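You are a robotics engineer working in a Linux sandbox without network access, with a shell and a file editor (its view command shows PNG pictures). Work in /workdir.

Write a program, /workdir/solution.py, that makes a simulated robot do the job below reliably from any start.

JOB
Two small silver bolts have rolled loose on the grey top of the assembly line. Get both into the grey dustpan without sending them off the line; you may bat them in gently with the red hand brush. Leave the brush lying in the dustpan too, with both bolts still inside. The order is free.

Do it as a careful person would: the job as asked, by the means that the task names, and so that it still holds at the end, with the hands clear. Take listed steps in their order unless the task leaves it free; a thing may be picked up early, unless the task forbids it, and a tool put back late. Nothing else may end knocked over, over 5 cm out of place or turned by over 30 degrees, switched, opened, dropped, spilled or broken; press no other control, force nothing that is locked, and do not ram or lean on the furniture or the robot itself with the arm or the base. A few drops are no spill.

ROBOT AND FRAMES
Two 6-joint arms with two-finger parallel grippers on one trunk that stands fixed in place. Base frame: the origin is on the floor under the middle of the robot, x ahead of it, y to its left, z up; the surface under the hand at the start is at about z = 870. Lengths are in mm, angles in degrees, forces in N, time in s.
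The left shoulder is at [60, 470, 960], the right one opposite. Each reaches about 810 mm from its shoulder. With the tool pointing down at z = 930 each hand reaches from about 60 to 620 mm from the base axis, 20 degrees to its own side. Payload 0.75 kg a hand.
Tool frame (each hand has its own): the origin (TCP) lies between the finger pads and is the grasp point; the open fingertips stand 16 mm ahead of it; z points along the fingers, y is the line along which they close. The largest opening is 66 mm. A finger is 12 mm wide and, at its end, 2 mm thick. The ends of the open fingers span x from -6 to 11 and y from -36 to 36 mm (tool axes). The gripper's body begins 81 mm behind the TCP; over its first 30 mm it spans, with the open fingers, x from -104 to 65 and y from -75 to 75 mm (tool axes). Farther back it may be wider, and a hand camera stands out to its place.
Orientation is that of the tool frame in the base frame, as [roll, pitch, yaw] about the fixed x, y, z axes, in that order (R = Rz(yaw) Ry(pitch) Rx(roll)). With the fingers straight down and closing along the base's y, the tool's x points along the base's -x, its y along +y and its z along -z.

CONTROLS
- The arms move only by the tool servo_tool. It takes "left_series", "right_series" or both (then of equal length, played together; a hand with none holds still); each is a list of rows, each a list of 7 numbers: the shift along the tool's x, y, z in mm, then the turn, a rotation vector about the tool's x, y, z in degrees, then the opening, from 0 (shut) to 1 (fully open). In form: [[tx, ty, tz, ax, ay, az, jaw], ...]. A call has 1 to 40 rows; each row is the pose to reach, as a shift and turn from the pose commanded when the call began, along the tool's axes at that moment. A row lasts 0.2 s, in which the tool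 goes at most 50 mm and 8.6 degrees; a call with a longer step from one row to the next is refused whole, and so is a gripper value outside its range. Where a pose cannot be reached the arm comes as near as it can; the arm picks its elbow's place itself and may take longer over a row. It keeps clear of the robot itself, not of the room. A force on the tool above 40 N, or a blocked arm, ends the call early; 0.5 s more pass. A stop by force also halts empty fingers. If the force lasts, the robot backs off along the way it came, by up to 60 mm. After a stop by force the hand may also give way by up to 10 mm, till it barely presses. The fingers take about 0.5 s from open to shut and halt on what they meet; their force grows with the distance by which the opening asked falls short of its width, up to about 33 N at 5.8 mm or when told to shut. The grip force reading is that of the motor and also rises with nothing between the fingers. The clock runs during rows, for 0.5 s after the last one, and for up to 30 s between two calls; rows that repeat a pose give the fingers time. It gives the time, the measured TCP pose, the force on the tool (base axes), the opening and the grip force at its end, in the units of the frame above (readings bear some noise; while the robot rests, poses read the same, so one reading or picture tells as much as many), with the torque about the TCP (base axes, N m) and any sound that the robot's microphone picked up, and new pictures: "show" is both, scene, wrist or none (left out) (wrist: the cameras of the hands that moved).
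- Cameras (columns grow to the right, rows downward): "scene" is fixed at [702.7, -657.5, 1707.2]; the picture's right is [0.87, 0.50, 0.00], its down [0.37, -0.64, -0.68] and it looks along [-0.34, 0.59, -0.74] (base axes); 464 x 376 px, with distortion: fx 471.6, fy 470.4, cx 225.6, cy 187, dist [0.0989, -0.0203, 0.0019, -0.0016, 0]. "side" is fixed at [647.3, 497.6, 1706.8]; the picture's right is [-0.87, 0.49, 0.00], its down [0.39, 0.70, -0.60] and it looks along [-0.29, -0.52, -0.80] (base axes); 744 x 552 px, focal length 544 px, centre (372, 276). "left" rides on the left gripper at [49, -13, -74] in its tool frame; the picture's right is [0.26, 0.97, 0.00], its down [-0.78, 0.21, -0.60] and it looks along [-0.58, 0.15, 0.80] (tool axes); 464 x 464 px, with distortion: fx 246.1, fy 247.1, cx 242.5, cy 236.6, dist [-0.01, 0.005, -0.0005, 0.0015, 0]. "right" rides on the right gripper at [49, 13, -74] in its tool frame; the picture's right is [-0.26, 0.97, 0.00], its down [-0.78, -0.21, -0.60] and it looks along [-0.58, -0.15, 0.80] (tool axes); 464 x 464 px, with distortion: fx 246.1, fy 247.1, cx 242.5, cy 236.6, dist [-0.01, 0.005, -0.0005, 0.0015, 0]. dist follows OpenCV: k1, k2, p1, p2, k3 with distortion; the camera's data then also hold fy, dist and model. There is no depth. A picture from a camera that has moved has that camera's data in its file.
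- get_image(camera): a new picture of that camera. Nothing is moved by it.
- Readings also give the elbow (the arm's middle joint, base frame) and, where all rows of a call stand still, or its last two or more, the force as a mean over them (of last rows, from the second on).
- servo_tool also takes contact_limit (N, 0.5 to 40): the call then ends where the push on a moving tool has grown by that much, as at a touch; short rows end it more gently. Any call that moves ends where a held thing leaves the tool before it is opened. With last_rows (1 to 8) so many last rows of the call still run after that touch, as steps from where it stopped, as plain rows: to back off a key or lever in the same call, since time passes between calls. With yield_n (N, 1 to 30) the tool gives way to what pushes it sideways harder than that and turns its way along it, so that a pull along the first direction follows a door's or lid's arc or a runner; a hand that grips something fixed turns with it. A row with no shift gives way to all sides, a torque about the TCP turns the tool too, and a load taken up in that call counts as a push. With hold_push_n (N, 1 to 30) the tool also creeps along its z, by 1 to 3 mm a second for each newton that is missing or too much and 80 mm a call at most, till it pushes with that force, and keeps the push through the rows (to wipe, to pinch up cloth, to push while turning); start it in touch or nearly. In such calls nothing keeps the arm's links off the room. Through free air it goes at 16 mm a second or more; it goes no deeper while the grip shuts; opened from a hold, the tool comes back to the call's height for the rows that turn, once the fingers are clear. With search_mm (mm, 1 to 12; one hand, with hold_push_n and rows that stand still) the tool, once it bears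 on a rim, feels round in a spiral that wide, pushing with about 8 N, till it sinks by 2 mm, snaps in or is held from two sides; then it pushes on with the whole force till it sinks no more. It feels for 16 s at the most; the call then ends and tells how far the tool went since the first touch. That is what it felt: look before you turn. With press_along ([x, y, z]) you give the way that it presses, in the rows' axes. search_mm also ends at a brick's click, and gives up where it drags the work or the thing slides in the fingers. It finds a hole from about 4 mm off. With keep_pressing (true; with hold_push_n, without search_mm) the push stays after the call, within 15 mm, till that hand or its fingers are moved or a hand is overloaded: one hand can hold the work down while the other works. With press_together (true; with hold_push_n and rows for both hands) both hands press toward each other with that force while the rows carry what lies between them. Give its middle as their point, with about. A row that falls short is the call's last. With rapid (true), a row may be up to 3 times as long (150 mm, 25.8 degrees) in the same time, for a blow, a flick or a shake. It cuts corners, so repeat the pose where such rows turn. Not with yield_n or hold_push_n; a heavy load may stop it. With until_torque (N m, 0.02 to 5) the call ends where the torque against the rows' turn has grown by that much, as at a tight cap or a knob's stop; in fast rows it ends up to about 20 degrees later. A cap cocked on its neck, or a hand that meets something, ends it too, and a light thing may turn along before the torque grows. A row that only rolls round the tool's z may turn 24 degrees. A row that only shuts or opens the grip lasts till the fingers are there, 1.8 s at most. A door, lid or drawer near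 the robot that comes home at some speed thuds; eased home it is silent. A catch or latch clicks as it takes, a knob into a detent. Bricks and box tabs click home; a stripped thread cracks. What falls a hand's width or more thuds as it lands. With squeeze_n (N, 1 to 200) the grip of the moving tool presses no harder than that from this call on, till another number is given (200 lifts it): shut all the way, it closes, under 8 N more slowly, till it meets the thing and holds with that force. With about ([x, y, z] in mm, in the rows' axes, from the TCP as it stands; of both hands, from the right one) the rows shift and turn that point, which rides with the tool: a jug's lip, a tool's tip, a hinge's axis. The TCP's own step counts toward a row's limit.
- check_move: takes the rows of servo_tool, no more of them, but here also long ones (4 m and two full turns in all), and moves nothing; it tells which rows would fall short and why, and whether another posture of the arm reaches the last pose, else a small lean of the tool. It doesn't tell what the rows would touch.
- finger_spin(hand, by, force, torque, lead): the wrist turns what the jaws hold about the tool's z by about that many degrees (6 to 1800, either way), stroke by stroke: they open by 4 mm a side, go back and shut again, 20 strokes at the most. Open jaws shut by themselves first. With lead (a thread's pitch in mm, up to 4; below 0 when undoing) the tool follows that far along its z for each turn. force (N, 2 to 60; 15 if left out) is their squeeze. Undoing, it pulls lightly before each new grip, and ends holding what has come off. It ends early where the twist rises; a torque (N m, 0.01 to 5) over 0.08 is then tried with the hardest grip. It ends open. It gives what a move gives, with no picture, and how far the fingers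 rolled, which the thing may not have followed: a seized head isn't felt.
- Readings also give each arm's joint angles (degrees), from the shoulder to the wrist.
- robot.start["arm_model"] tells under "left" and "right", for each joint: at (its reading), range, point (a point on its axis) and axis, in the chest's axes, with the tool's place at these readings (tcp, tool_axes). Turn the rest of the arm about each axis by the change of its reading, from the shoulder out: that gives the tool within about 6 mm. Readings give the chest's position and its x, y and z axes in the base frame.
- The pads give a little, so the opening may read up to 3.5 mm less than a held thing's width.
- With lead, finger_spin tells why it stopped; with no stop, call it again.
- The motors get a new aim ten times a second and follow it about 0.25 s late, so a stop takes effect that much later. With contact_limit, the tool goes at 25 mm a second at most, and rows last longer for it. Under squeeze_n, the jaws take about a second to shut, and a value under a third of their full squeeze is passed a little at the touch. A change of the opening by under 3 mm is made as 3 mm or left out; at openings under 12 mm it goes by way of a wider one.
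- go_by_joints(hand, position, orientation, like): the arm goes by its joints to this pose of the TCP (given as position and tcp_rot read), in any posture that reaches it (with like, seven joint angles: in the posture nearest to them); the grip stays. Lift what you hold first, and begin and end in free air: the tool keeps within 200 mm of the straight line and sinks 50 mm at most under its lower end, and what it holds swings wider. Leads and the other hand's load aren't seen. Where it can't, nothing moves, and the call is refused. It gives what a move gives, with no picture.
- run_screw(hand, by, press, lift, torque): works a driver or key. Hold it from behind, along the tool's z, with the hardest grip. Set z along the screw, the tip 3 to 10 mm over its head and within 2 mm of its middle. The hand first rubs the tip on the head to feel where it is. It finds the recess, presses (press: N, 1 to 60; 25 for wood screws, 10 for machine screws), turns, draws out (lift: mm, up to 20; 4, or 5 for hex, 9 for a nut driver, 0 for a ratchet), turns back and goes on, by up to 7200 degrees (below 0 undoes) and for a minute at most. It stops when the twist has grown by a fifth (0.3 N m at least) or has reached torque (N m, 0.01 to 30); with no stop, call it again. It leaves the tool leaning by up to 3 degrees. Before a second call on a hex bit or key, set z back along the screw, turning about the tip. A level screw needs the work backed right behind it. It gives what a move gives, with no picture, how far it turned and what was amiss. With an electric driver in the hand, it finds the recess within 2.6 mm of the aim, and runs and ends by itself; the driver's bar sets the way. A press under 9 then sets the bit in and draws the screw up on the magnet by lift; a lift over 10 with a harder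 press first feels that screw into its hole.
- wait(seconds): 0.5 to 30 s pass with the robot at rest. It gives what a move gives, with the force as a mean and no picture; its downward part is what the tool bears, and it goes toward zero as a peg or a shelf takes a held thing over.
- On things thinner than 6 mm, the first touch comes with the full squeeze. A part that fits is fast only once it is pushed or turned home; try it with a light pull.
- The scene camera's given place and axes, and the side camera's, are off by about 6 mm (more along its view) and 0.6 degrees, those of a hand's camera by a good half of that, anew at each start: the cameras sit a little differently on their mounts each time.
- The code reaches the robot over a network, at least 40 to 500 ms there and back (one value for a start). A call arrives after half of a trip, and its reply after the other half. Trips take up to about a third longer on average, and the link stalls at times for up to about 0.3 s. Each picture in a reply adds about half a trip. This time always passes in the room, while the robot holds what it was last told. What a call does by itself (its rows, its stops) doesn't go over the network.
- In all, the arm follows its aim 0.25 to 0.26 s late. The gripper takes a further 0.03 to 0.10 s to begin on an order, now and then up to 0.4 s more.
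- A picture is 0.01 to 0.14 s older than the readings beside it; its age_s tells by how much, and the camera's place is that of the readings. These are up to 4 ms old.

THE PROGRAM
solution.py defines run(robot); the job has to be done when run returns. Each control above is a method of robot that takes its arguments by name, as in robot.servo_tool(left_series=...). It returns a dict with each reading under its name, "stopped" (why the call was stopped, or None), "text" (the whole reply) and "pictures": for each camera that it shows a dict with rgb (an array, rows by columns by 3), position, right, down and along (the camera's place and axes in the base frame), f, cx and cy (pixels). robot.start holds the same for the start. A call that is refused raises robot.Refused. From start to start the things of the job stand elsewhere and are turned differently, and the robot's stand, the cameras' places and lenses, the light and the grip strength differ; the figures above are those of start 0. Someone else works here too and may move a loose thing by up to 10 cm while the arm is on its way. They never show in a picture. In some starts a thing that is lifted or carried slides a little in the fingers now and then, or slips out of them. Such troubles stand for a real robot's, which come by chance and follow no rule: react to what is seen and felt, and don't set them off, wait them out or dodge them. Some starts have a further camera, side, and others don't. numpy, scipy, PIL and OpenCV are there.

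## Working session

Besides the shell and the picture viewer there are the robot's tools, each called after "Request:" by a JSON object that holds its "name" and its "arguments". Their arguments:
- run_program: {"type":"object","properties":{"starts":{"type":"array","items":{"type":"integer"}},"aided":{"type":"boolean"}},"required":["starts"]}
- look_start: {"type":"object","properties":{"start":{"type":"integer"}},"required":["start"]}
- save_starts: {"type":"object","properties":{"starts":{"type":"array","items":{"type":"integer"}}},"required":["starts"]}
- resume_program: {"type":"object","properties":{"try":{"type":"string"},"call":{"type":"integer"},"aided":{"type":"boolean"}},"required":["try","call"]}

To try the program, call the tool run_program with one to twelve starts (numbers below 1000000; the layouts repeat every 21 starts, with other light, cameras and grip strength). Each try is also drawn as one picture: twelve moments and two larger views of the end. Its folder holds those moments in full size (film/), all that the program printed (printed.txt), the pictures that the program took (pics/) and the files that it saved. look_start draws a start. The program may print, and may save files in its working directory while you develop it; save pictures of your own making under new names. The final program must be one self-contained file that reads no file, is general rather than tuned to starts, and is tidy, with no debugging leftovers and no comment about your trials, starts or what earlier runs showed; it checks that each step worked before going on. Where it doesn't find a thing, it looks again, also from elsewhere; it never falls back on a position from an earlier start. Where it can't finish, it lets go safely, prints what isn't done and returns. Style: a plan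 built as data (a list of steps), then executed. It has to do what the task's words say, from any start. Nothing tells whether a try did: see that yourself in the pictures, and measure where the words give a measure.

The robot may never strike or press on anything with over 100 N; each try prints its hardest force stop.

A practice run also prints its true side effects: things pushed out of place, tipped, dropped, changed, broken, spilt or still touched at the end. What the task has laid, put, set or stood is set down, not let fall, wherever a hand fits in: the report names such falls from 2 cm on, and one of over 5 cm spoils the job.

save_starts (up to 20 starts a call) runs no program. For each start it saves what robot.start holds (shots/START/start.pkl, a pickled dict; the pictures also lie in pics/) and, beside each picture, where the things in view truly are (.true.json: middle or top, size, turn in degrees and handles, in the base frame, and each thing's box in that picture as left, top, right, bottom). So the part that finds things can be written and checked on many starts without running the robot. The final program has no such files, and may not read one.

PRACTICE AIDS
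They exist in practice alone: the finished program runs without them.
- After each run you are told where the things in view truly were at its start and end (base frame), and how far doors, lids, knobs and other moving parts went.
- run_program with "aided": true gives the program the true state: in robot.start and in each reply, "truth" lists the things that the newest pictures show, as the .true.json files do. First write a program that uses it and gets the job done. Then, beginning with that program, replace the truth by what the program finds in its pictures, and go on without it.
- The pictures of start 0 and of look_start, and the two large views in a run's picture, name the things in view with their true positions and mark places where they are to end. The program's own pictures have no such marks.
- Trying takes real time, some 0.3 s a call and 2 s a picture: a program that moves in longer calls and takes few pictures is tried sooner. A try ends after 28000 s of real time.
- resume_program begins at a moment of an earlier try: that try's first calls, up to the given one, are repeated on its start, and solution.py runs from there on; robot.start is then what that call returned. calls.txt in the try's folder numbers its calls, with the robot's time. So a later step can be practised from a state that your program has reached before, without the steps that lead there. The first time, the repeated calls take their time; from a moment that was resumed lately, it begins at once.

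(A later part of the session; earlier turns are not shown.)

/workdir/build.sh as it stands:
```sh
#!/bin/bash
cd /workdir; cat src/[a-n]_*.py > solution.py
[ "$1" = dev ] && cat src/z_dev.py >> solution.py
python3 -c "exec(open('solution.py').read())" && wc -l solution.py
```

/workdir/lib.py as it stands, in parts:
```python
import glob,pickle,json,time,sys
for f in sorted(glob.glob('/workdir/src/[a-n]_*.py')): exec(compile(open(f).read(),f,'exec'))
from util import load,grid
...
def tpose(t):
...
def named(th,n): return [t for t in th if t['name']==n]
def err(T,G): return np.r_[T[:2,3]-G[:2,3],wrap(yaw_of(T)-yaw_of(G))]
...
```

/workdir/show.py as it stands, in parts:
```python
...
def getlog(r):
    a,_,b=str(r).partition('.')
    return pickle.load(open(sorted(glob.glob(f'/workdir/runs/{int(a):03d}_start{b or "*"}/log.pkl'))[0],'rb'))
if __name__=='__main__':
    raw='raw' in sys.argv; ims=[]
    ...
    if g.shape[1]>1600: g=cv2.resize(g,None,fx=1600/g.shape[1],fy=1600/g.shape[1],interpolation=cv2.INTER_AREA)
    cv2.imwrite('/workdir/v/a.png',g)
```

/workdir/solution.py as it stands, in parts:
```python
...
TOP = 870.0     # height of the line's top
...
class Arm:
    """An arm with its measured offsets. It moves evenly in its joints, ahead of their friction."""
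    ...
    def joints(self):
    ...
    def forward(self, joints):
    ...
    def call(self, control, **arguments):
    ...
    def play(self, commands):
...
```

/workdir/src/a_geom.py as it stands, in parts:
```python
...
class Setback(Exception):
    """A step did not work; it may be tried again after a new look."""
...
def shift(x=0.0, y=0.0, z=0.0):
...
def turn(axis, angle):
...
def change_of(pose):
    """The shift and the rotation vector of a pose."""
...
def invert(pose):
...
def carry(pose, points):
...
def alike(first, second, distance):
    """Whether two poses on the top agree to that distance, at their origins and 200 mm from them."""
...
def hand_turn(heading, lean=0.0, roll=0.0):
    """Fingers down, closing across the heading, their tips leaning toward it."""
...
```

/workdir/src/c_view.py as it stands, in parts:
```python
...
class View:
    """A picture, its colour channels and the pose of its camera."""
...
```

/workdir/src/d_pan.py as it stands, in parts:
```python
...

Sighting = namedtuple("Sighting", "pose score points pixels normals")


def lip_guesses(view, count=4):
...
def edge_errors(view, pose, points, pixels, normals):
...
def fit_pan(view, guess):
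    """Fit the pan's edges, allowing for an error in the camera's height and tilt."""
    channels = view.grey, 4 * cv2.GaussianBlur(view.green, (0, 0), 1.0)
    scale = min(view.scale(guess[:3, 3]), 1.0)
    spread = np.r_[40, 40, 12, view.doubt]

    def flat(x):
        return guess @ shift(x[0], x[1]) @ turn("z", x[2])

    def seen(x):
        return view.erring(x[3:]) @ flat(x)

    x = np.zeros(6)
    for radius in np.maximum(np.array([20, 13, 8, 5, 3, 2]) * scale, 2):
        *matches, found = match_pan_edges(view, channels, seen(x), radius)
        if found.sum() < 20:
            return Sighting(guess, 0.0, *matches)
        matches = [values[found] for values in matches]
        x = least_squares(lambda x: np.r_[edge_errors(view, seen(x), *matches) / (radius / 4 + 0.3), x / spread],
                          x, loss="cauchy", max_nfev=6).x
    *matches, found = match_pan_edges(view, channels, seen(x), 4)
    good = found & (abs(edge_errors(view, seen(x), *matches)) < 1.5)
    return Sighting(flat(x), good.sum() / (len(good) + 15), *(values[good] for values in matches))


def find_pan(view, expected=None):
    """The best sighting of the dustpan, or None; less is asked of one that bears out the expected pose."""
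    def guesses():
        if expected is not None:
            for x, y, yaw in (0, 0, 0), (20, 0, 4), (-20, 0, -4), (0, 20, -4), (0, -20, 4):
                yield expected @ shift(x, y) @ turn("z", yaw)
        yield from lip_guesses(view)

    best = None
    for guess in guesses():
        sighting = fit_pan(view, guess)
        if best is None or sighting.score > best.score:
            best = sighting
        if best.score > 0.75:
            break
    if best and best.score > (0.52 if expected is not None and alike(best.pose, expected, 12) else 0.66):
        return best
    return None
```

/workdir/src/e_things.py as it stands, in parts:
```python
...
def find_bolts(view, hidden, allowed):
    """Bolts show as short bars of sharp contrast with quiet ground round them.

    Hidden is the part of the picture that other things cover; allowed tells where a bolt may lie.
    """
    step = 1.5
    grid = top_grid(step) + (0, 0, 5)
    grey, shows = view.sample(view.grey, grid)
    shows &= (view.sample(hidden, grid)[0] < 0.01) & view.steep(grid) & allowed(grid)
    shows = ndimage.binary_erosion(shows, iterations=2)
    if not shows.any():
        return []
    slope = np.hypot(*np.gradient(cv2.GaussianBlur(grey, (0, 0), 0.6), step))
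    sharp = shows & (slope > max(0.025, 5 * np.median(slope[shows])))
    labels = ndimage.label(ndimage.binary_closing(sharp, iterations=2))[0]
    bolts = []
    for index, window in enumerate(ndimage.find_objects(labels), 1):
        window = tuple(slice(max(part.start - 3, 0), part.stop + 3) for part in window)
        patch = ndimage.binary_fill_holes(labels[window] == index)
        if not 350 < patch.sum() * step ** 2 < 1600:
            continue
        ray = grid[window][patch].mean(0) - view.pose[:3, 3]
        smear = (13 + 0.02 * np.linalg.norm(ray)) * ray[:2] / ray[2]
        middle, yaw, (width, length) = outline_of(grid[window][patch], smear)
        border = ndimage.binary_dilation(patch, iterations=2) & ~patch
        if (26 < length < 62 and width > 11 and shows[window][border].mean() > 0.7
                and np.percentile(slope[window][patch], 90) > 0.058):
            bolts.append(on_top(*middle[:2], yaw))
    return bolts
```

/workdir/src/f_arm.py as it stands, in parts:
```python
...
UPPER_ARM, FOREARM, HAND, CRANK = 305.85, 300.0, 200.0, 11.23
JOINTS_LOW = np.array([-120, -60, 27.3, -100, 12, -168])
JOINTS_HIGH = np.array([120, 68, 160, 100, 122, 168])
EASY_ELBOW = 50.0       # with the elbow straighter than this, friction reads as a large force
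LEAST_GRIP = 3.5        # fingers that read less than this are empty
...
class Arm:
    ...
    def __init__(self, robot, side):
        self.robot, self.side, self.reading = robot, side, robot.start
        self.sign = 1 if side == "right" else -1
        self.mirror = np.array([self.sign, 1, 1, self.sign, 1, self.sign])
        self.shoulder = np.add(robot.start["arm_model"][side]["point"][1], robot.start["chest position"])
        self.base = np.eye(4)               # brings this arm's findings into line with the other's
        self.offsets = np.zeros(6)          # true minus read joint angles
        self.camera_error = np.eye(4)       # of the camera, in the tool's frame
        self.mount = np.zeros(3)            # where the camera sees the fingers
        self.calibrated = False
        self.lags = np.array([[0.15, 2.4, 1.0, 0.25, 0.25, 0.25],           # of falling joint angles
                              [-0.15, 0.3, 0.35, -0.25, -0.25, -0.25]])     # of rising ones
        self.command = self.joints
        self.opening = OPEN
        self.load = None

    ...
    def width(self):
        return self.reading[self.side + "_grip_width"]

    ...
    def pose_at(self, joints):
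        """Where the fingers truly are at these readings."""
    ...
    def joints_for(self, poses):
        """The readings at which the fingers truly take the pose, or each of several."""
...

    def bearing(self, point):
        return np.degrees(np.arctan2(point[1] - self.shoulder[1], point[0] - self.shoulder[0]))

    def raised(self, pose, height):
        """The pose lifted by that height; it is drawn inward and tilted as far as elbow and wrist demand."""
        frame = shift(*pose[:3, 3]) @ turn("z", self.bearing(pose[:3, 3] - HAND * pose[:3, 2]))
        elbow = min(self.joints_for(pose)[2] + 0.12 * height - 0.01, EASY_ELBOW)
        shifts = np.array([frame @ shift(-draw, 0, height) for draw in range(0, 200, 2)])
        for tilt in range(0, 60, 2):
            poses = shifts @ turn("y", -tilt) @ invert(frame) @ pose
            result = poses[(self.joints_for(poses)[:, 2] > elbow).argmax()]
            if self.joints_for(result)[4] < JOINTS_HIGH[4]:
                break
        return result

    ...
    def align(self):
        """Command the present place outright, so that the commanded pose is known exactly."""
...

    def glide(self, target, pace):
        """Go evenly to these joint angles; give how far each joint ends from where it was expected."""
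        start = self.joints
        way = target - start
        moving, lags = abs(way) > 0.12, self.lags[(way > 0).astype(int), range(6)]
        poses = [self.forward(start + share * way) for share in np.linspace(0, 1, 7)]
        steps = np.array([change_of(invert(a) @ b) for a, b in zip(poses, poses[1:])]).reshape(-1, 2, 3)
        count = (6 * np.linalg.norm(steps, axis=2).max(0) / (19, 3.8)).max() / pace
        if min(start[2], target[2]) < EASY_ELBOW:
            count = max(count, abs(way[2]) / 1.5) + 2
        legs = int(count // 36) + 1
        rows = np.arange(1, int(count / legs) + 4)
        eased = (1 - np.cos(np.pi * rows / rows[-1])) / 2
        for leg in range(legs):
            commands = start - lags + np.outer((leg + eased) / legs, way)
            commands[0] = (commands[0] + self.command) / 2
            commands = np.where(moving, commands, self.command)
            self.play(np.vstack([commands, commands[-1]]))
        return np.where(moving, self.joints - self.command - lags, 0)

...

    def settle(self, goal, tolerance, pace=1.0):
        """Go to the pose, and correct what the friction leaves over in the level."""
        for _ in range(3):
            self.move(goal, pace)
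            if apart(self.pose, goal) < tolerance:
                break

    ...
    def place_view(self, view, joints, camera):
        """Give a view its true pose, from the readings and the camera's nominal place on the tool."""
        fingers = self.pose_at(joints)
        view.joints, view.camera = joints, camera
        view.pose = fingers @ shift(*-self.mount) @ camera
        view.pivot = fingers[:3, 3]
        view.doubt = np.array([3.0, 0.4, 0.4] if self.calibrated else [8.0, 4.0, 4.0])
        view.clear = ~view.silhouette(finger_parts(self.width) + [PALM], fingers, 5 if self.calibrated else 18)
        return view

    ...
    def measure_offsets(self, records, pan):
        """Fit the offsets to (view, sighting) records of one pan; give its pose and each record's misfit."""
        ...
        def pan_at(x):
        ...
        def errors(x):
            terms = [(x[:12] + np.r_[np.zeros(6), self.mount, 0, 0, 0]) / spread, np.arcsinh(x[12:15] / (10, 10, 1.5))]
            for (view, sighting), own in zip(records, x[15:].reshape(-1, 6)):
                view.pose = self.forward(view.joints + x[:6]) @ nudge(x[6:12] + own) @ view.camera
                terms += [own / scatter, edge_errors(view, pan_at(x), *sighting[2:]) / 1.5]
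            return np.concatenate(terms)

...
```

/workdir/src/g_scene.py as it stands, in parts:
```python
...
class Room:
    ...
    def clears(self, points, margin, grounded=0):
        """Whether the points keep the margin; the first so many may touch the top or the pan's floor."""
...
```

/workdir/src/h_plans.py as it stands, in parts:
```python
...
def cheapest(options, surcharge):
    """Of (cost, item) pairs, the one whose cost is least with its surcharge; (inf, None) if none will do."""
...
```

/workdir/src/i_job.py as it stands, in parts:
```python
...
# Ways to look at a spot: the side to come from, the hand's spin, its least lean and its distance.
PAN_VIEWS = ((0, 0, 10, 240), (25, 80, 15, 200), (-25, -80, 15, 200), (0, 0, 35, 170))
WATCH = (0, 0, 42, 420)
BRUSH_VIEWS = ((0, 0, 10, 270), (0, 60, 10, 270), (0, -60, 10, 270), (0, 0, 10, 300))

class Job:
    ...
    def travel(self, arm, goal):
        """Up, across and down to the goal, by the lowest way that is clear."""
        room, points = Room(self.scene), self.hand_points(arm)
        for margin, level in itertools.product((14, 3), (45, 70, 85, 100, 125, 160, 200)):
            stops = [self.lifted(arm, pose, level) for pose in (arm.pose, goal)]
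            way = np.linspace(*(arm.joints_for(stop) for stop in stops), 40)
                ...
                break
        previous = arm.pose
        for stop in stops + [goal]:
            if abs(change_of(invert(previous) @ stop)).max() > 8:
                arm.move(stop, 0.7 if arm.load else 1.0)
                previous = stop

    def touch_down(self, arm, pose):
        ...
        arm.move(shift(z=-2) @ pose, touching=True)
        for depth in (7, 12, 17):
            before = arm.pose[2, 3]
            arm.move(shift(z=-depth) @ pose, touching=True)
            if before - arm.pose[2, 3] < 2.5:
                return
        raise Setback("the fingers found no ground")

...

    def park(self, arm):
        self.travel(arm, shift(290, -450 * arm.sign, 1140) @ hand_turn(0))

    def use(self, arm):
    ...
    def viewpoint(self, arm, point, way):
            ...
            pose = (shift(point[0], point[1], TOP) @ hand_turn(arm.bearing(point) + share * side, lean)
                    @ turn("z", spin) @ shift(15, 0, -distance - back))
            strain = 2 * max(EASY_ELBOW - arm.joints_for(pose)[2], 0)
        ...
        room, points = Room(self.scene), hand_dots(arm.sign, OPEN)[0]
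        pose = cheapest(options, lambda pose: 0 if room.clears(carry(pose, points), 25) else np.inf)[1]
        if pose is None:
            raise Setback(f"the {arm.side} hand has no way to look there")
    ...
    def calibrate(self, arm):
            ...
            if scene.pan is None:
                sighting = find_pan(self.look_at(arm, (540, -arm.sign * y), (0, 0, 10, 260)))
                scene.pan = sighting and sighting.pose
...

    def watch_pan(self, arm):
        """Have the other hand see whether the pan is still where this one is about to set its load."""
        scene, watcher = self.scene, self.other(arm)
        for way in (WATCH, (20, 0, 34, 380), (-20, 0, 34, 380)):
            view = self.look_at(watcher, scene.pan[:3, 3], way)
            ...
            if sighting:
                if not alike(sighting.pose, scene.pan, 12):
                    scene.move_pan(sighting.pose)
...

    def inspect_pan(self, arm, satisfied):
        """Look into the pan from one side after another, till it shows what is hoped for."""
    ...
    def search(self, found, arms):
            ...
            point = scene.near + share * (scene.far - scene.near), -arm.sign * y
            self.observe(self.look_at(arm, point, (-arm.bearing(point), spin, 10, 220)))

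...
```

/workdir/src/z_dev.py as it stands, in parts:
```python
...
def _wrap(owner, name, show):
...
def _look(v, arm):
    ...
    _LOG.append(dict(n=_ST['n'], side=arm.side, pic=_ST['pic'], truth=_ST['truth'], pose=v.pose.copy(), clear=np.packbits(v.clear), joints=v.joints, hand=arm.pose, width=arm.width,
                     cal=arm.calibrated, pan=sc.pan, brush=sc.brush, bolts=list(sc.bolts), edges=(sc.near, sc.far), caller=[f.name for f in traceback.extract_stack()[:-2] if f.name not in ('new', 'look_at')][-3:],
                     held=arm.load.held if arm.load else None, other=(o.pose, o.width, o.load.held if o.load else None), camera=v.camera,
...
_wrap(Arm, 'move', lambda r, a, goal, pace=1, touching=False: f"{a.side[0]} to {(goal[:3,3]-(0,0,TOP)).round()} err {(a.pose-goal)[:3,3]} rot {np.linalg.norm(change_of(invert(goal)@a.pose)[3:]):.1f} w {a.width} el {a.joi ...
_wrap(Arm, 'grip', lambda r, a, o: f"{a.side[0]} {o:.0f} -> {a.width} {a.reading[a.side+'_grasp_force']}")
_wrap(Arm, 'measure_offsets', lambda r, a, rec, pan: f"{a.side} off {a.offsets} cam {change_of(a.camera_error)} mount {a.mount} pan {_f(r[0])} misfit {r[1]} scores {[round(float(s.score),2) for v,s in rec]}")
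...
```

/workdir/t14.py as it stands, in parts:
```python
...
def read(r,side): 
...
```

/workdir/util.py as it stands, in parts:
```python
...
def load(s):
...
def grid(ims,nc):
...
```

Request:
{"name": "run_program", "arguments": {"starts": [4], "aided": true}}

```text
start 4: the program ran to its end; ended at 42 s after 25 calls; force stops 0; side effects: none; picture: runs/008_start4/film.png
truly, at the start (base frame, mm): terminal bolt middle [395.0, 292.0, 875.0], turned 43.0 degrees; dustpan middle [496.0, 36.0, 902.0], turned 4.0 degrees; terminal bolt middle [647.0, 210.0, 875.0], turned -43.0 degrees; hand brush middle [593.0, -245.0, 909.0], turned -21.0 degrees
truly, at the end (base frame, mm): terminal bolt middle [395.0, 292.0, 875.0], turned 43.0 degrees; dustpan middle [496.0, 36.0, 902.0], turned 4.0 degrees; terminal bolt middle [647.0, 210.0, 875.0], turned -43.0 degrees; hand brush middle [593.0, -245.0, 909.0], turned -21.0 degrees
gj q [30.5 60.6 50.9] lag [0.5 0.6 0.9] F 24 z 155 dt 1.8 
gj q [45.5 30.8 65. ] lag [0.5 0.8 0. ] F 35 z 173 dt 1.5 
gj q [43.3 41.3 58.7] lag [ 3.3 -0.7  0.7] F 37 z 135 dt 1.1 
gj q [43.3 38.7 60.1] lag [1.3 0.7 0.1] F 26 z 151 dt 1.0 
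gj q [39.2 49.2 54.8] lag [ 3.2 -0.8  0.8] F 34 z 133 dt 1.1 
gj q [45.6 30.6 65.2] lag [0.6 0.6 0.2] F 35 z 173 dt 1.2 
gj q [33.1 59.4 50.7] lag [ 3.1 -0.6  0.7] F 28 z 136 dt 1.5 
gj q [45.7 30.5 65.2] lag [0.7 0.5 0.2] F 36 z 172 dt 1.4 
gj q [43.4 41.3 58.7] lag [ 3.4 -0.7  0.7] F 36 z 134 dt 1.1 
gj q [43.3 38.8 60.1] lag [1.3 0.8 0.1] F 23 z 151 dt 0.9 
gj q [39.2 49.2 54.8] lag [ 3.2 -0.8  0.8] F 33 z 133 dt 1.1 
gj q [45.4 31.  64.9] lag [ 0.4  1.  -0.1] F 35 z 173 dt 1.2 
gj q [33.  59.5 50.7] lag [ 3.  -0.5  0.7] F 28 z 136 dt 1.5 
sv q [46.  29.6 65.8] lag [ 1.  -0.4  0.8] F 35 z 174 dt 3.2 
sv q [43.1 41.8 58.5] lag [ 3.1 -0.2  0.5] F 38 z 134 dt 3.3 
sv q [43.  38.7 60.2] lag [1.  0.7 0.2] F 27 z 155 dt 3.2 
sv q [39.2 49.5 54.6] lag [ 3.2 -0.5  0.6] F 33 z 131 dt 3.3 
sv q [45.5 31.  64.9] lag [ 0.5  1.  -0.1] F 35 z 172 dt 3.2 
sv q [32.9 59.7 50.5] lag [ 2.9 -0.3  0.5] F 26 z 136 dt 3.3 
gj q [23.9 76.9 80.8] lag [ 2.5 -0.  -0.5] F 21 z 84 dt 1.6 
gj q [24.4 84.1 71.3] lag [ 0.1 -0.   0.1] F 7 z 43 dt 1.0 
gj q [25.4 85.4 69.1] lag [ 0.2 -0.   0.2] F 8 z 29 dt 0.9 
gj q [25.9 86.  67.9] lag [ 0.2  0.1 -0.1] F 7 z 22 dt 0.9 
gj q [26.3 86.4 67.1] lag [ 0.2 -0.   0. ] F 8 z 17 dt 0.9 
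gj q [26.3 85.  70.7] lag [ 2.   0.9 -0.5] F 10 z 24 dt 0.9
```

```bash
cd /workdir && sed -n 166,171p runs/007_start4/calls.txt; cat > src/x3.py <<'EOF'

def run(robot):
    arm=Arm(robot,'right'); np.set_printoptions(suppress=True,precision=1); arm.opening=0
    def rep(tag,t0):
        r=arm.reading; print(tag,'q',arm.joints[[1,2,4]],'lag',(arm.joints-arm.command)[[1,2,4]],'F %.0f'%np.linalg.norm(r['right_force']),'z %.0f'%(arm.pose[2,3]-TOP),'dt %.1f'%(r['time_s']-t0),(r['stopped'] or '')[:80])
    def gj(c):
        pose=arm.forward(c); t0=arm.reading['time_s']
        try:
            arm.call("go_by_joints", hand='right', position=pose[:3, 3].tolist(),orientation=Rotation.from_matrix(pose[:3, :3]).as_euler("xyz", degrees=True).tolist(),like=np.insert(c*arm.mirror,2,0).tolist()); arm.command=c
        except Setback as e: print('  ',str(e)[:200])
        rep('gj',t0)
    def sv(c,n):
        c0=arm.command; s=(1-np.cos(np.pi*np.arange(1,n+1)/n))/2; t0=arm.reading['time_s']
        try: arm.play(np.vstack([c0+np.outer(s,c-c0),c]))
        except Setback as e: pass
        rep('sv',t0)
        if arm.reading['stopped']: gj(c)
    q0=arm.joints.copy(); print(q0)
    def Q(sh,el): return np.array([q0[0],sh,el,q0[3],q0[[1,2,4]].sum()-sh-el,q0[5]])
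    gj(Q(30,60)); 
    S=((45,30),(40,42),(42,38),(36,50),(45,30),(30,60))
    for sh,el in S: gj(Q(sh,el))
    for sh,el in S: sv(Q(sh,el),12)
EOF
cat src/[a-f]_*.py src/x3.py > solution.py
```

```text
166 360.5 s servo_tool
167 360.8 s get_image
168 364.0 s get_image
169 365.9 s servo_tool
170 366.8 s go_by_joints
171 368.4 s servo_tool
```

Request:
{"name": "resume_program", "arguments": {"try": "007_start4", "call": 166, "aided": true}}

```text
start 4: the program ran to its end; ended at 389 s after 17 calls; force stops 14, the hardest at 57 N; side effects: bench brush is still touched; picture: runs/009_start4/film.png
truly, at the start (base frame, mm): terminal bolt middle [395.0, 292.0, 875.0], turned 43.0 degrees; dustpan middle [496.0, 36.0, 902.0], turned 4.0 degrees; terminal bolt middle [647.0, 210.0, 875.0], turned -43.0 degrees; hand brush middle [593.0, -245.0, 909.0], turned -21.0 degrees
truly, at the end (base frame, mm): terminal bolt middle [375.0, 323.0, 875.0], turned 33.0 degrees; dustpan middle [496.0, 36.0, 902.0], turned 4.0 degrees; terminal bolt middle [534.0, 88.0, 879.0], turned -39.0 degrees; hand brush middle [479.0, -70.0, 965.0], turned 51.0 degrees
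[ 42.2  46.7  39.7   5.1  65.2 -15.6]
   the right arm stopped (right hand): the force on the tool passed its limit at 40 N (the readings are from after the stop); the commanded pose is now the measured one
gj q [43.1 48.9 63.1] lag [0.3 0.4 0. ] F 31 z 77 dt 1.2 stopped (right hand): the force on the tool passed its limit at 40 N (the readin
gj q [45.8 31.8 76. ] lag [ 0.8  1.8 -0.6] F 30 z 142 dt 1.2 
   the right arm stopped (right hand): the force on the tool passed its limit at 40 N (the readings are from after the stop); the commanded pose is now the measured one
gj q [44.2 40.2 71.3] lag [0.3 0.4 0. ] F 25 z 111 dt 1.3 stopped (right hand): the force on the tool passed its limit at 40 N (the readin
gj q [44.3 39.6 71.3] lag [ 2.3  1.6 -0.3] F 6 z 114 dt 0.9 
gj q [40.  49.  66.8] lag [ 4.  -1.   1.2] F 37 z 105 dt 1.0 
gj q [45.9 30.8 76.9] lag [0.9 0.8 0.3] F 38 z 147 dt 1.3 
   the right arm stopped (right hand): the force on the tool passed its limit at 40 N (the readings are from after the stop); the commanded pose is now the measured one
gj q [42.7 41.9 71.6] lag [0.3 0.4 0. ] F 37 z 116 dt 1.3 stopped (right hand): the force on the tool passed its limit at 40 N (the readin
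sv q [46.2 28.7 77.7] lag [ 1.2 -1.3  1.1] F 11 z 156 dt 3.2 
sv q [45.7 35.2 74.1] lag [0.3 0.4 0. ] F 37 z 124 dt 2.3 stopped in row 8 (right hand): the force on the tool passed its limit at 40 N (t
   the right arm stopped (right hand): the force on the tool passed its limit at 40 N (the readings are from after the stop); the commanded pose is now the measured one
gj q [44.4 40.5 71.2] lag [0.3 0.4 0. ] F 38 z 107 dt 1.2 stopped (right hand): the force on the tool passed its limit at 40 N (the readin
sv q [44.5 38.5 71.6] lag [ 2.5  0.5 -0. ] F 12 z 119 dt 3.3 
sv q [44.  39.5 71.5] lag [0.3 0.4 0. ] F 36 z 118 dt 1.5 stopped in row 5 (right hand): the force on the tool passed its limit at 40 N (t
gj q [39.8 49.4 66.5] lag [ 3.8 -0.6  0.9] F 37 z 105 dt 1.1 
sv q [45.3 31.7 76.4] lag [0.3 0.4 0. ] F 6 z 148 dt 3.4 stopped in row 13 (right hand): the force on the tool passed its limit at 40 N (
gj q [45.5 31.6 76.4] lag [ 0.5  1.6 -0.2] F 36 z 146 dt 0.9 
sv q [44.3 38.2 73.2] lag [0.3 0.4 0. ] F 38 z 121 dt 1.8 stopped in row 6 (right hand): the force on the tool passed its limit at 40 N (t
gj q [33.6 59.5 62.4] lag [ 3.6 -0.5  0.8] F 32 z 109 dt 1.2
```

```bash
cd /workdir
cat > ed.py <<'EOF'
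class Ed:
    def __init__(s,name): s.p='/workdir/src/'+name+'.py'; s.s=open(s.p).read()
    def __enter__(s): return s
    def __exit__(s,t,*a):
        if t is None: open(s.p,'w').write(s.s)
    def rep(s,a,b):
        assert s.s.count(a)==1,(a,s.s.count(a)); s.s=s.s.replace(a,b)
    def span(s,a,b,new):
        assert s.s.count(a)==1,(a,s.s.count(a)); i=s.s.index(a); j=s.s.index(b,i+1) if b else len(s.s); s.s=s.s[:i]+new+s.s[j:]
EOF
python3 - <<'EOF'
from ed import Ed
with Ed('f_arm') as e:
    e.rep('''        self.lags = np.array([[0.15, 2.4, 1.0, 0.25, 0.25, 0.25],           # of falling joint angles
                              [-0.15, 0.3, 0.35, -0.25, -0.25, -0.25]])     # of rising ones
''','''        self.lags = np.array([[0.15, 2.5, 1.0, 0.25, 0.25, 0.25],           # of falling joint angles
                              [-0.15, 0.4, 0.1, -0.25, -0.25, -0.25]])      # of rising ones
        self.easy_elbow = EASY_ELBOW
''')
    e.rep('''elbow = min(self.joints_for(pose)[2] + 0.12 * height - 0.01, EASY_ELBOW)''','''elbow = min(self.joints_for(pose)[2] - 0.1, EASY_ELBOW)''')
    e.rep("for draw in range(0, 200, 2)])","for draw in np.arange(0, 200, 0.5)])")
    e.rep("EASY_ELBOW = 50.0 ","EASY_ELBOW = 52.0 ")
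    e.span('    def glide(','    def settle(','''    def stations(self, target):
        """The joint angles to pass on the way to the target.

        Shoulder and elbow of a stretched arm, working against each other, read as the force limit. There they
        take turns, the one that lifts the hand first.
        """
        start = self.joints
        way, elbows = target - start, sorted((start[2], target[2]))
        if way[1] * way[2] >= 0 or abs(way[1:3]).min() < 0.12 or elbows[0] > self.easy_elbow - 0.5:
            return [target]
        elbows[1] = min(elbows[1], self.easy_elbow)
        shares = np.sort((np.linspace(*elbows, int((elbows[1] - elbows[0]) / 12) + 2) - start[2]) / way[2])
        stations = [start + shares[0] * way] if shares[0] > 0 else []
        for before, after in zip(shares, shares[1:]):
            corner, waiting = start + (before + after) / 2 * way, 1 if way[1] > 0 else 2
            corner[[waiting, 3 - waiting]] = (start + before * way)[waiting], (start + after * way)[3 - waiting]
            corner[4] += (after - before) / 2 * abs(way[1:3]).sum() * np.cos(np.radians(corner[3]))
            stations += [corner, start + after * way]
        return stations + [target] if shares[-1] < 1 else stations

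    def glide(self, target, pace, touching):
        """Go evenly to these joint angles; in free air, learn how far each joint lags."""
        start = self.joints
        way = target - start
        moving, rising = abs(way) > 0.12, (way > 0).astype(int)
        lags, resting = self.lags[rising, range(6)], self.command.copy()
        if min(start[2], target[2]) < self.easy_elbow:
            leading = 1 if abs(way[1]) > abs(way[2]) else 2
            if way[1] * way[2] < 0 or not moving[3 - leading]:
                moving[3 - leading], way[3 - leading] = False, 0
                resting[3 - leading] = (start - 0.3 * self.lags.mean(0) - 0.7 * self.lags[rising[leading]])[3 - leading]
        poses = [self.forward(start + share * way) for share in np.linspace(0, 1, 7)]
        steps = np.array([change_of(invert(a) @ b) for a, b in zip(poses, poses[1:])]).reshape(-1, 2, 3)
        count = (6 * np.linalg.norm(steps, axis=2).max(0) / (19, 3.8)).max() / pace
        legs = int(count // 36) + 1
        rows = np.arange(1, int(count / legs) + 4)
        eased = (1 - np.cos(np.pi * rows / rows[-1])) / 2
        for leg in range(legs):
            commands = np.where(moving, start - lags + np.outer((leg + eased) / legs, way), resting)
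            commands[0] = (commands[0] + self.command) / 2
            self.play(np.vstack([commands, commands[-1]]))
        surprise = np.where(moving, self.joints - self.command - lags, 0)
        if abs(surprise).max() > 4:
            raise Setback(f"the {self.side} arm did not arrive")
        if not touching:
            self.lags[rising, range(6)] += (0.3, 0.4, 0.25, 0.2, 0.2, 0.2) * surprise

    def move(self, goal, pace=1.0, touching=False):
        """Go to the pose. A force stop of a half stretched arm is put down to friction once."""
        target = np.clip(self.joints_for(goal), JOINTS_LOW - 2, JOINTS_HIGH + 2)
        for last_try in (False, True):
            try:
                for station in self.stations(target):
                    self.glide(station, pace, touching)
                return
            except Setback as setback:
                if last_try or "force on the tool" not in str(setback) or self.joints[2] > 75:
                    raise
                self.easy_elbow = max(self.easy_elbow, self.joints[2] + 10)
                self.align()
                pace /= 2

    def ease(self):
        """Stop pressing, and stay in place."""
        self.play([self.joints - self.lags.mean(0) - (0, 0.25, 0, 0, 0, 0)] * 2)

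''')
    e.rep('''    def bearing(self, point):''','''    def spheres(self, joints):
        """Centres and radii of spheres that cover the forearm, the hand and its load."""
        hand = self.pose_at(joints)
        wrist = carry(hand, (0, 0, -HAND))
        elbow = carry(turn("z", joints[0]) @ turn("y", joints[1] + CRANK), (0, 0, UPPER_ARM)) + self.shoulder
        spheres = [(*centre, 55) for centre in np.linspace(elbow, wrist, 6)]
        spheres += [(*carry(hand, centre), radius) for centre, radius in (((-15, 0, -100), 105), ((0, 0, -25), 60))]
        if self.load:
            spheres += [(*carry(hand @ self.load.held, part.mean(0)), 40) for part in self.load.parts]
        return np.array(spheres)

    def gap(self, joints, other):
        """The room that this arm, at these joint angles, leaves to the other."""
        mine, theirs = self.spheres(joints)[:, None], other.spheres(other.joints)
        return (np.linalg.norm((mine - theirs)[..., :3], axis=2) - (mine + theirs)[..., 3]).min()

    def bearing(self, point):''')
    e.rep("edge_errors(view, pan_at(x), *sighting[2:]) / 1.5]","edge_errors(view, pan_at(x), *sighting[2:]) / EDGE_DOUBT]")
    e.rep("[3.0, 0.4, 0.4] if","[3.0, 0.5, 0.5] if")
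with Ed('d_pan') as e:
    e.rep('''"pose score points pixels normals")
''','''"pose score points pixels normals")
EDGE_DOUBT = 3.0        # in pixels; generous, as the points of one edge err together
''')
    e.rep('''        x = least_squares(lambda x: np.r_[edge_errors(view, seen(x), *matches) / (radius / 4 + 0.3), x / spread],
                          x, loss="cauchy", max_nfev=6).x
''','''        x = least_squares(errors, x, args=(matches, radius / 4 + 0.3), max_nfev=6).x
''')
    e.rep('''    x = np.zeros(6)
    for radius''','''    def errors(x, matches, tolerance):
        misses = edge_errors(view, seen(x), *matches) / tolerance
        return np.r_[np.sign(misses) * np.sqrt(np.log1p(misses ** 2)) * min(tolerance / EDGE_DOUBT, 1), x / spread]

    x = np.zeros(6)
    for radius''')
    e.span('''    best = None
    for guess in guesses():''',None,'''    sightings = []
    for guess in guesses():
        sighting = fit_pan(view, guess)
        as_expected = expected is not None and alike(sighting.pose, expected, 12 + 7 * view.doubt[1])
        if sighting.score > (0.52 if as_expected else 0.64) and (as_expected or len(sighting.points) > 50):
            sightings.append(sighting)
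            if sighting.score > 0.75:
                break
    return max(sightings, key=lambda sighting: sighting.score, default=None)
''')
with Ed('e_things') as e:
    e.rep("90) > 0.058","90) > 0.042")
with Ed('i_job') as e:
    e.rep('''                break
        previous = arm.pose
''','''                break
        other = self.other(arm)
        way = np.vstack([np.linspace(arm.joints, way[0], 4), way[::3], np.linspace(way[-1], arm.joints_for(goal), 4)])
        if min(arm.gap(joints, other) for joints in way) < min(20, arm.gap(arm.joints, other) - 1):
            if other.load or alike(other.pose, self.home(other), 30):
                raise Setback("the arms are in each other's way")
            self.park(other)
        previous = arm.pose
''')
    e.rep('''            if before - arm.pose[2, 3] < 2.5:
                return
''','''            if before - arm.pose[2, 3] < 2.0:
                arm.ease()
                return
''')
    e.rep("for depth in (7, 12, 17):","for depth in (6, 10, 14, 18):")
    e.rep('''    def park(self, arm):
        self.travel(arm, shift(290, -450 * arm.sign, 1140) @ hand_turn(0))
''','''    def home(self, arm):
        return shift(290, -450 * arm.sign, 1140) @ hand_turn(0)

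    def park(self, arm):
        self.travel(arm, self.home(arm))
''')
    e.rep('''@ turn("z", spin) @ shift(15, 0, -distance - back))''','''@ turn("z", spin) @ shift(0.3 * (distance + back) - 27, 0, -distance - back))''')
    e.rep('''        pose = cheapest(options, lambda pose: 0 if room.clears(carry(pose, points), 25) else np.inf)[1]
''','''        other = self.other(arm)

        def hindrance(pose):
            blocked = other.load and arm.gap(arm.joints_for(pose), other) < 30
            return 0 if room.clears(carry(pose, points), 25) and not blocked else np.inf

        pose = cheapest(options, hindrance)[1]
''')
    e.rep("PAN_VIEWS = ((0, 0, 10, 240), (25, 80, 15, 200), (-25, -80, 15, 200), (0, 0, 35, 170))\nWATCH = (0, 0, 42, 420)","PAN_VIEWS = ((0, 0, 6, 240), (25, 80, 15, 210), (-25, -80, 15, 210), (0, 0, 30, 190))\nWATCH = (0, 0, 32, 410)")
    e.rep("(20, 0, 34, 380), (-20, 0, 34, 380)","(20, 0, 26, 380), (-20, 0, 26, 380)")
    e.rep("BRUSH_VIEWS = ((0, 0, 10, 270), (0, 60, 10, 270), (0, -60, 10, 270), (0, 0, 10, 300))","BRUSH_VIEWS = ((0, 0, 2, 270), (0, 60, 2, 270), (0, -60, 2, 270), (0, 0, 10, 300))")
    e.rep("(0, 0, 10, 260)","(0, 0, 2, 260)")
    e.rep("(-arm.bearing(point), spin, 10, 220)","(-arm.bearing(point), spin, 2, 220)")
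with Ed('z_dev') as e:
    e.rep("-> {a.width} {a.reading[a.side+'_grasp_force']}","-> {a.width} z {a.pose[2,3]-TOP:.1f} F {np.linalg.norm(a.reading[a.side+'_force']):.0f}")
    e.rep("_wrap(Arm, 'grip'","_wrap(Arm, 'ease', lambda r, a: f\"z {a.pose[2,3]-TOP:.1f} F {a.reading[a.side+'_force']}\")\n_wrap(Arm, 'grip'")
EOF
cat > t31.py <<'EOF'
# replay calibrations of logged runs
from show import *
import lib
d0,_=load(0)
class R: start=d0
def replay(L,side,verbose=True):
    arm=Arm(R,side); E=[e for e in L if e['side']==side]
    if 'calib' not in E[0]: return
    arm.shoulder=E[0]['calib'][4]; C=[e for e in E if not e['cal']]; later=[e for e in E if e['cal']]
    if not later: return
    T=[t for e in L for t in named(e['truth'] or [],'dustpan')]
    P=tpose(T[0]) if T else later[0]['pan']
    def view(e):
        arm.reading={side+'_grip_width':e['width']}; return arm.place_view(View(e['pic']),e['joints'],e['camera'])
    rec=[]
    for e in C[-6:]:
        if e['pan'] is None: continue
        v=view(e); s=find_pan(v,e['pan'])
        if s: rec.append((v,s))
    arm.mount=later[0]['calib'][3].copy()
    pan,mis=arm.measure_offsets(rec,rec[0][1].pose); arm.calibrated=True
    D=[]
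    for e in C[-4:]+later:
        if e['caller'][-1] in('inspect_pan','watch_pan','calibrate') or 'watch_pan' in e['caller']:
            s=find_pan(view(e),pan); D.append(np.r_[err(s.pose,pan),s.score*10] if s else np.full(4,np.nan))
    if verbose: print(side[0],'pan err',err(pan,P),'mis',mis,'off',arm.offsets,'cam',change_of(arm.camera_error),'\n    ',' '.join(f"{np.hypot(*d[:2]):.1f}/{d[2]:.1f}/{d[3]:.1f}" for d in D))
    return arm,pan,np.array(D)
if __name__=='__main__':
    for r in sys.argv[1:]:
        L=getlog(r); print(r)
        for side in('right','left'): replay(L,side)
EOF
python3 t31.py 7.0 7.1 7.4
```

```text
7.0
r pan err [2.9 1.4 1. ] mis [0.9 1.3 1.  0.5] off [-1.1 -0.3  0.2  4.2 -1.6 -1.4] cam [ 1.6  0.1  4.2 -0.1 -0.5 -0. ] 
     1.6/-0.2/7.8 1.7/-0.1/7.6 2.4/0.1/7.7 0.8/-0.0/7.7
7.1
r pan err [ 1.3 -9.9 -1. ] mis [0.8 0.7 0.8 1.1] off [-0.2 -0.1  0.  -1.7  0.1 -2.7] cam [-0.8  0.3  5.5  0.2 -0.  -0. ] 
     1.4/0.6/7.5 1.9/-0.5/7.5 2.2/-0.1/7.4 0.3/-0.6/7.5 2.2/-0.1/7.5
l pan err [ 9.1 10.4 -1.8] mis [2.6 0.6 1.7 2.5] off [-0.1 -0.6  0.2  2.  -0.2  0.2] cam [-1.   2.4  0.9  0.1 -0.6  0. ] 
     4.0/0.7/7.3 1.0/-0.3/7.1 2.2/-0.3/7.3 4.0/-0.1/7.5 10.4/0.1/7.1 11.0/0.7/7.4
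7.4
r pan err [-1.5  6.8  1.5] mis [1.  1.2 0.5 0.8] off [ 0.6  0.  -0.3  0.3 -1.8  3.7] cam [ 0.  -1.9 -1.4 -0.2 -0.1  0. ] 
     2.3/0.4/7.8 1.6/0.3/7.5 1.5/-0.2/7.6 2.3/0.0/7.4 5.1/0.1/8.0 2.7/0.8/7.4
l pan err [-0.8  2.  -1.4] mis [1.1 0.5 0.3 1.3] off [-0.3 -0.1 -0.2  0.8  0.3  0.6] cam [-4.3  4.1  5.3 -0.3 -0.3  0. ] 
     2.4/0.2/7.6 1.1/0.5/7.8 0.7/0.1/7.2 3.2/0.2/7.5 1.4/0.2/7.4 4.8/-0.4/7.7 5.0/0.1/7.3
```

```bash
cd /workdir && sed -i 's/if not alike(sighting.pose, scene.pan, 12):/if not alike(sighting.pose, scene.pan, 16):/' src/i_job.py && ./build.sh dev
```

```text
1545 solution.py
```

Request:
{"name": "run_program", "arguments": {"starts": [0,1,4,9,10,11], "aided": true}}

```text
start 0: the program ran to its end; ended at 353 s after 156 calls; force stops 0; side effects: none; picture: runs/010_start0/film.png
truly, at the start (base frame, mm): terminal bolt middle [554.0, 283.0, 875.0], turned 167.0 degrees; dustpan middle [560.0, -15.0, 902.0], turned 85.0 degrees; terminal bolt middle [525.0, 202.0, 875.0], turned -139.0 degrees; hand brush middle [403.0, -360.0, 909.0], turned 47.0 degrees
truly, at the end (base frame, mm): terminal bolt middle [570.0, -5.0, 879.0], turned 138.0 degrees; dustpan middle [558.0, -14.0, 902.0], turned 86.0 degrees; terminal bolt middle [619.0, 28.0, 879.0], turned 165.0 degrees; hand brush middle [403.0, -360.0, 909.0], turned 47.0 degrees; wired breaker chassis middle [336.0, -687.0, 915.0], turned -89.0 degrees; wired breaker chassis middle [514.0, -568.0, 915.0], turned -91.0 degrees; wired breaker chassis middle [518.0, -686.0, 915.0], turned -92.0 degrees; wired breaker chassis middle [337.0, -806.0, 915.0], turned -89.0 degrees
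Setback in 'put one bolt in the dustpan': the fingers missed the bolt
Setback in 'lay the brush in the dustpan': the right arm did not arrive
Setback in 'lay the brush in the dustpan': the right arm did not arrive
Setback in 'lay the brush in the dustpan': the right arm did not arrive
Setback in 'lay the brush in the dustpan': the right arm did not arrive
Setback in 'lay the brush in the dustpan': the right arm did not arrive
Setback in 'lay the brush in the dustpan': the right arm did not arrive
Not done: lay the brush in the dustpan
pics 26 cpu 46

start 1: the program ran to its end; ended at 546 s after 218 calls; force stops 0; side effects: none; picture: runs/010_start1/film.png
truly, at the start (base frame, mm): terminal bolt middle [317.0, 210.0, 875.0], turned 117.0 degrees; dustpan middle [534.0, -44.0, 902.0], turned 9.0 degrees; terminal bolt middle [469.0, 291.0, 875.0], turned -19.0 degrees; hand brush middle [403.0, -323.0, 909.0], turned -21.0 degrees
truly, at the end (base frame, mm): terminal bolt middle [542.0, 36.0, 879.0], turned 110.0 degrees; dustpan middle [534.0, -44.0, 902.0], turned 9.0 degrees; terminal bolt middle [567.0, 8.0, 879.0], turned -69.0 degrees; hand brush middle [606.0, -21.0, 913.0], turned -123.0 degrees; wired breaker chassis middle [336.0, -686.0, 915.0], turned -89.0 degrees; wired breaker chassis middle [514.0, -568.0, 915.0], turned -91.0 degrees; wired breaker chassis middle [518.0, -686.0, 915.0], turned -91.0 degrees; wired breaker chassis middle [338.0, -806.0, 915.0], turned -89.0 degrees
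Setback in 'put the other bolt in the dustpan': the dustpan does not show what was put into it
Setback in 'put the other bolt in the dustpan': no loose bolt was found
Both bolts and the brush lie in the dustpan.
pics 55 cpu 83

start 4: the program ran to its end; ended at 297 s after 135 calls; force stops 1, the hardest at 40 N; side effects: none; picture: runs/010_start4/film.png
truly, at the start (base frame, mm): terminal bolt middle [395.0, 292.0, 875.0], turned 43.0 degrees; dustpan middle [496.0, 36.0, 902.0], turned 4.0 degrees; terminal bolt middle [647.0, 210.0, 875.0], turned -43.0 degrees; hand brush middle [593.0, -245.0, 909.0], turned -21.0 degrees
truly, at the end (base frame, mm): terminal bolt middle [503.0, 90.0, 879.0], turned 1.0 degrees; dustpan middle [496.0, 36.0, 902.0], turned 4.0 degrees; terminal bolt middle [542.0, 119.0, 879.0], turned -69.0 degrees; hand brush middle [501.0, -18.0, 912.0], turned 52.0 degrees; wired breaker chassis middle [386.0, -637.0, 915.0], turned -89.0 degrees; wired breaker chassis middle [564.0, -518.0, 915.0], turned -91.0 degrees; wired breaker chassis middle [387.0, -756.0, 915.0], turned -89.0 degrees; wired breaker chassis middle [568.0, -636.0, 915.0], turned -92.0 degrees
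Both bolts and the brush lie in the dustpan.
pics 25 cpu 40

start 9: the program ran to its end; ended at 298 s after 139 calls; force stops 0; side effects: none; picture: runs/010_start9/film.png
truly, at the start (base frame, mm): terminal bolt middle [571.0, 308.0, 875.0], turned 143.0 degrees; dustpan middle [609.0, 52.0, 902.0], turned 164.0 degrees; terminal bolt middle [661.0, 298.0, 875.0], turned -18.0 degrees; hand brush middle [518.0, -289.0, 909.0], turned 16.0 degrees
truly, at the end (base frame, mm): terminal bolt middle [610.0, 49.0, 878.0], turned 168.0 degrees; dustpan middle [609.0, 52.0, 902.0], turned 164.0 degrees; terminal bolt middle [577.0, 5.0, 879.0], turned -42.0 degrees; hand brush middle [501.0, 71.0, 895.0], turned 36.0 degrees; wired breaker chassis middle [436.0, -686.0, 915.0], turned -89.0 degrees; wired breaker chassis middle [614.0, -568.0, 915.0], turned -91.0 degrees
Setback in 'lay the brush in the dustpan': the arms are in each other's way
Both bolts and the brush lie in the dustpan.
pics 27 cpu 32

start 10: the program ran to its end; ended at 393 s after 185 calls; force stops 0; side effects: none; picture: runs/010_start10/film.png
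truly, at the start (base frame, mm): terminal bolt middle [369.0, 185.0, 875.0], turned 150.0 degrees; dustpan middle [588.0, -13.0, 902.0], turned -92.0 degrees; terminal bolt middle [613.0, 245.0, 875.0], turned -106.0 degrees; hand brush middle [425.0, -325.0, 909.0], turned 26.0 degrees
truly, at the end (base frame, mm): terminal bolt middle [502.0, -80.0, 879.0], turned 145.0 degrees; dustpan middle [588.0, -13.0, 902.0], turned -92.0 degrees; terminal bolt middle [529.0, -49.0, 879.0], turned -44.0 degrees; hand brush middle [557.0, -113.0, 913.0], turned 28.0 degrees; wired breaker chassis middle [336.0, -687.0, 915.0], turned -89.0 degrees; wired breaker chassis middle [514.0, -568.0, 915.0], turned -91.0 degrees; wired breaker chassis middle [518.0, -686.0, 915.0], turned -92.0 degrees; wired breaker chassis middle [337.0, -806.0, 915.0], turned -89.0 degrees
Setback in 'put the other bolt in the dustpan': the bolt is no longer where it was seen
Both bolts and the brush lie in the dustpan.
pics 42 cpu 49

start 11: the program ran to its end; ended at 312 s after 139 calls; force stops 0; side effects: none; picture: runs/010_start11/film.png
truly, at the start (base frame, mm): terminal bolt middle [649.0, 218.0, 875.0], turned 32.0 degrees; dustpan middle [482.0, -61.0, 902.0], turned -12.0 degrees; terminal bolt middle [549.0, 161.0, 875.0], turned -155.0 degrees; hand brush middle [634.0, -276.0, 909.0], turned 175.0 degrees
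truly, at the end (base frame, mm): terminal bolt middle [453.0, -48.0, 878.0], turned -43.0 degrees; dustpan middle [458.0, -61.0, 902.0], turned -19.0 degrees; terminal bolt middle [476.0, -20.0, 879.0], turned 155.0 degrees; hand brush middle [566.0, -36.0, 913.0], turned -131.0 degrees; wired breaker chassis middle [436.0, -737.0, 915.0], turned -89.0 degrees; wired breaker chassis middle [614.0, -618.0, 915.0], turned -91.0 degrees; wired breaker chassis middle [617.0, -736.0, 915.0], turned -92.0 degrees; wired breaker chassis middle [437.0, -856.0, 915.0], turned -89.0 degrees
Both bolts and the brush lie in the dustpan.
pics 24 cpu 45
```

```bash
cd /workdir; cat > ends.py <<'EOF'
import sys,glob,cv2,numpy as np
from util import grid
ims=[]
for r in sys.argv[1:]:
    a,_,b=r.partition('.')
    for d in sorted(glob.glob(f'/workdir/runs/{int(a):03d}_start{b or "*"}'),key=lambda d:int(d.split('start')[1])):
        f=sorted(glob.glob(d+'/film/*'))
        im=cv2.imread(d+'/film.png')[600:,72:568].copy()
        cv2.putText(im,d.split('/')[-1],(4,16),0,.6,(0,255,0),2); ims.append(im)
g=grid(ims,3 if len(ims)<7 else 4)
if g.shape[1]>1600: g=cv2.resize(g,None,fx=1600/g.shape[1],fy=1600/g.shape[1],interpolation=cv2.INTER_AREA)
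cv2.imwrite('/workdir/v/a.png',g)
EOF
python3 ends.py 10; ls runs/010_start9/film; grep -n -B3 -A2 -m2 SETBACK runs/010_start0/dev.txt | cut -c1-180; grep -A12 "plan_brush" runs/010_start0/dev.txt | sed -n 14,30p | cut -c1-180
```

```text
00_0s.png
01_23s.png
02_43s.png
03_64s.png
04_85s.png
05_106s.png
06_128s.png
07_152s.png
08_182s.png
09_215s.png
10_255s.png
11_298s.png
74-[44 116] move l to [553. 292.  10.] err [ 1.2 -0.5  6.7] rot 0.6 w 36.7 el 65.7 F 21 T
75-[45 118] ease z 23.7 F [-18.1, 6.4, -3.3]
76-[46 119] grip l 0 -> 0.0 z 29.0 F 11
77:[46 119] __init__ SETBACK the fingers missed the bolt
78-[47 120] grip l 16 -> 16.0 z 28.6 F 9
79-[48 123] move l to [552. 292. 126.] err [ 0.8  0.  -5.1] rot 0.4 w 16.0 el 52.1 F 8 T
--
154-[114 252] look #23 right sight_brush lean 2
155-[114 252] study found  known 2+0 edges 252 738 brush (410,-350,0 y48)
156-[114 252] plan_brush cost 93 [ 452. -303.   57.] lean 40 roll 0 open 66 q [ 30.  44.  56. -19. 120. 160.] u 63 place (48,-12,3 y132)
157:[116 264] __init__ SETBACK the right arm did not arrive
158-[117 265] move l to [334. 234. 308.] err [-1.1  0.9 -0.7] rot 0.1 w 66.1 el 93.5 F 7 T
159-[119 267] __init__ SETBACK the right arm did not arrive
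--
[114 252] plan_brush cost 93 [ 452. -303.   57.] lean 40 roll 0 open 66 q [ 30.  44.  56. -19. 120. 160.] u 63 place (48,-12,3 y132)
[116 264] __init__ SETBACK the right arm did not arrive
[117 265] move l to [334. 234. 308.] err [-1.1  0.9 -0.7] rot 0.1 w 66.1 el 93.5 F 7 T
[119 267] __init__ SETBACK the right arm did not arrive
[120 269] move l to [337. 232. 297.] err [-1.8  0.7  4.4] rot 0.6 w 66.1 el 93.5 F 7
[121 271] __init__ SETBACK the right arm did not arrive
[122 272] move l to [335. 232. 301.] err [ 0.4 -0.3 -1.1] rot 0.1 w 66.1 el 93.6 F 4 T
[124 275] move r to [ 448. -298.  238.] err [-0.6 -0.  -2.6] rot 0.3 w 66.1 el 50.0 F 12 T
[128 286] move r to [ 350. -371.  268.] err [-0.8 -0.1  3.2] rot 0.6 w 66.1 el 84.7 F 18
[129 286] look #24 right sight_brush lean 3
[129 286] study found  known 2+0 edges 252 738 brush (409,-350,0 y48)
[129 286] plan_brush cost 93 [ 452. -303.   57.] lean 40 roll 0 open 66 q [ 30.  44.  56. -19. 120. 160.] u 63 place (48,-12,3 y132)
[131 298] __init__ SETBACK the right arm did not arrive
[132 299] move l to [335. 232. 300.] err [-0.4  0.8  3.3] rot 0.5 w 66.1 el 93.4 F 2 T
[134 301] __init__ SETBACK the right arm did not arrive
[135 303] __init__ SETBACK the right arm did not arrive
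```

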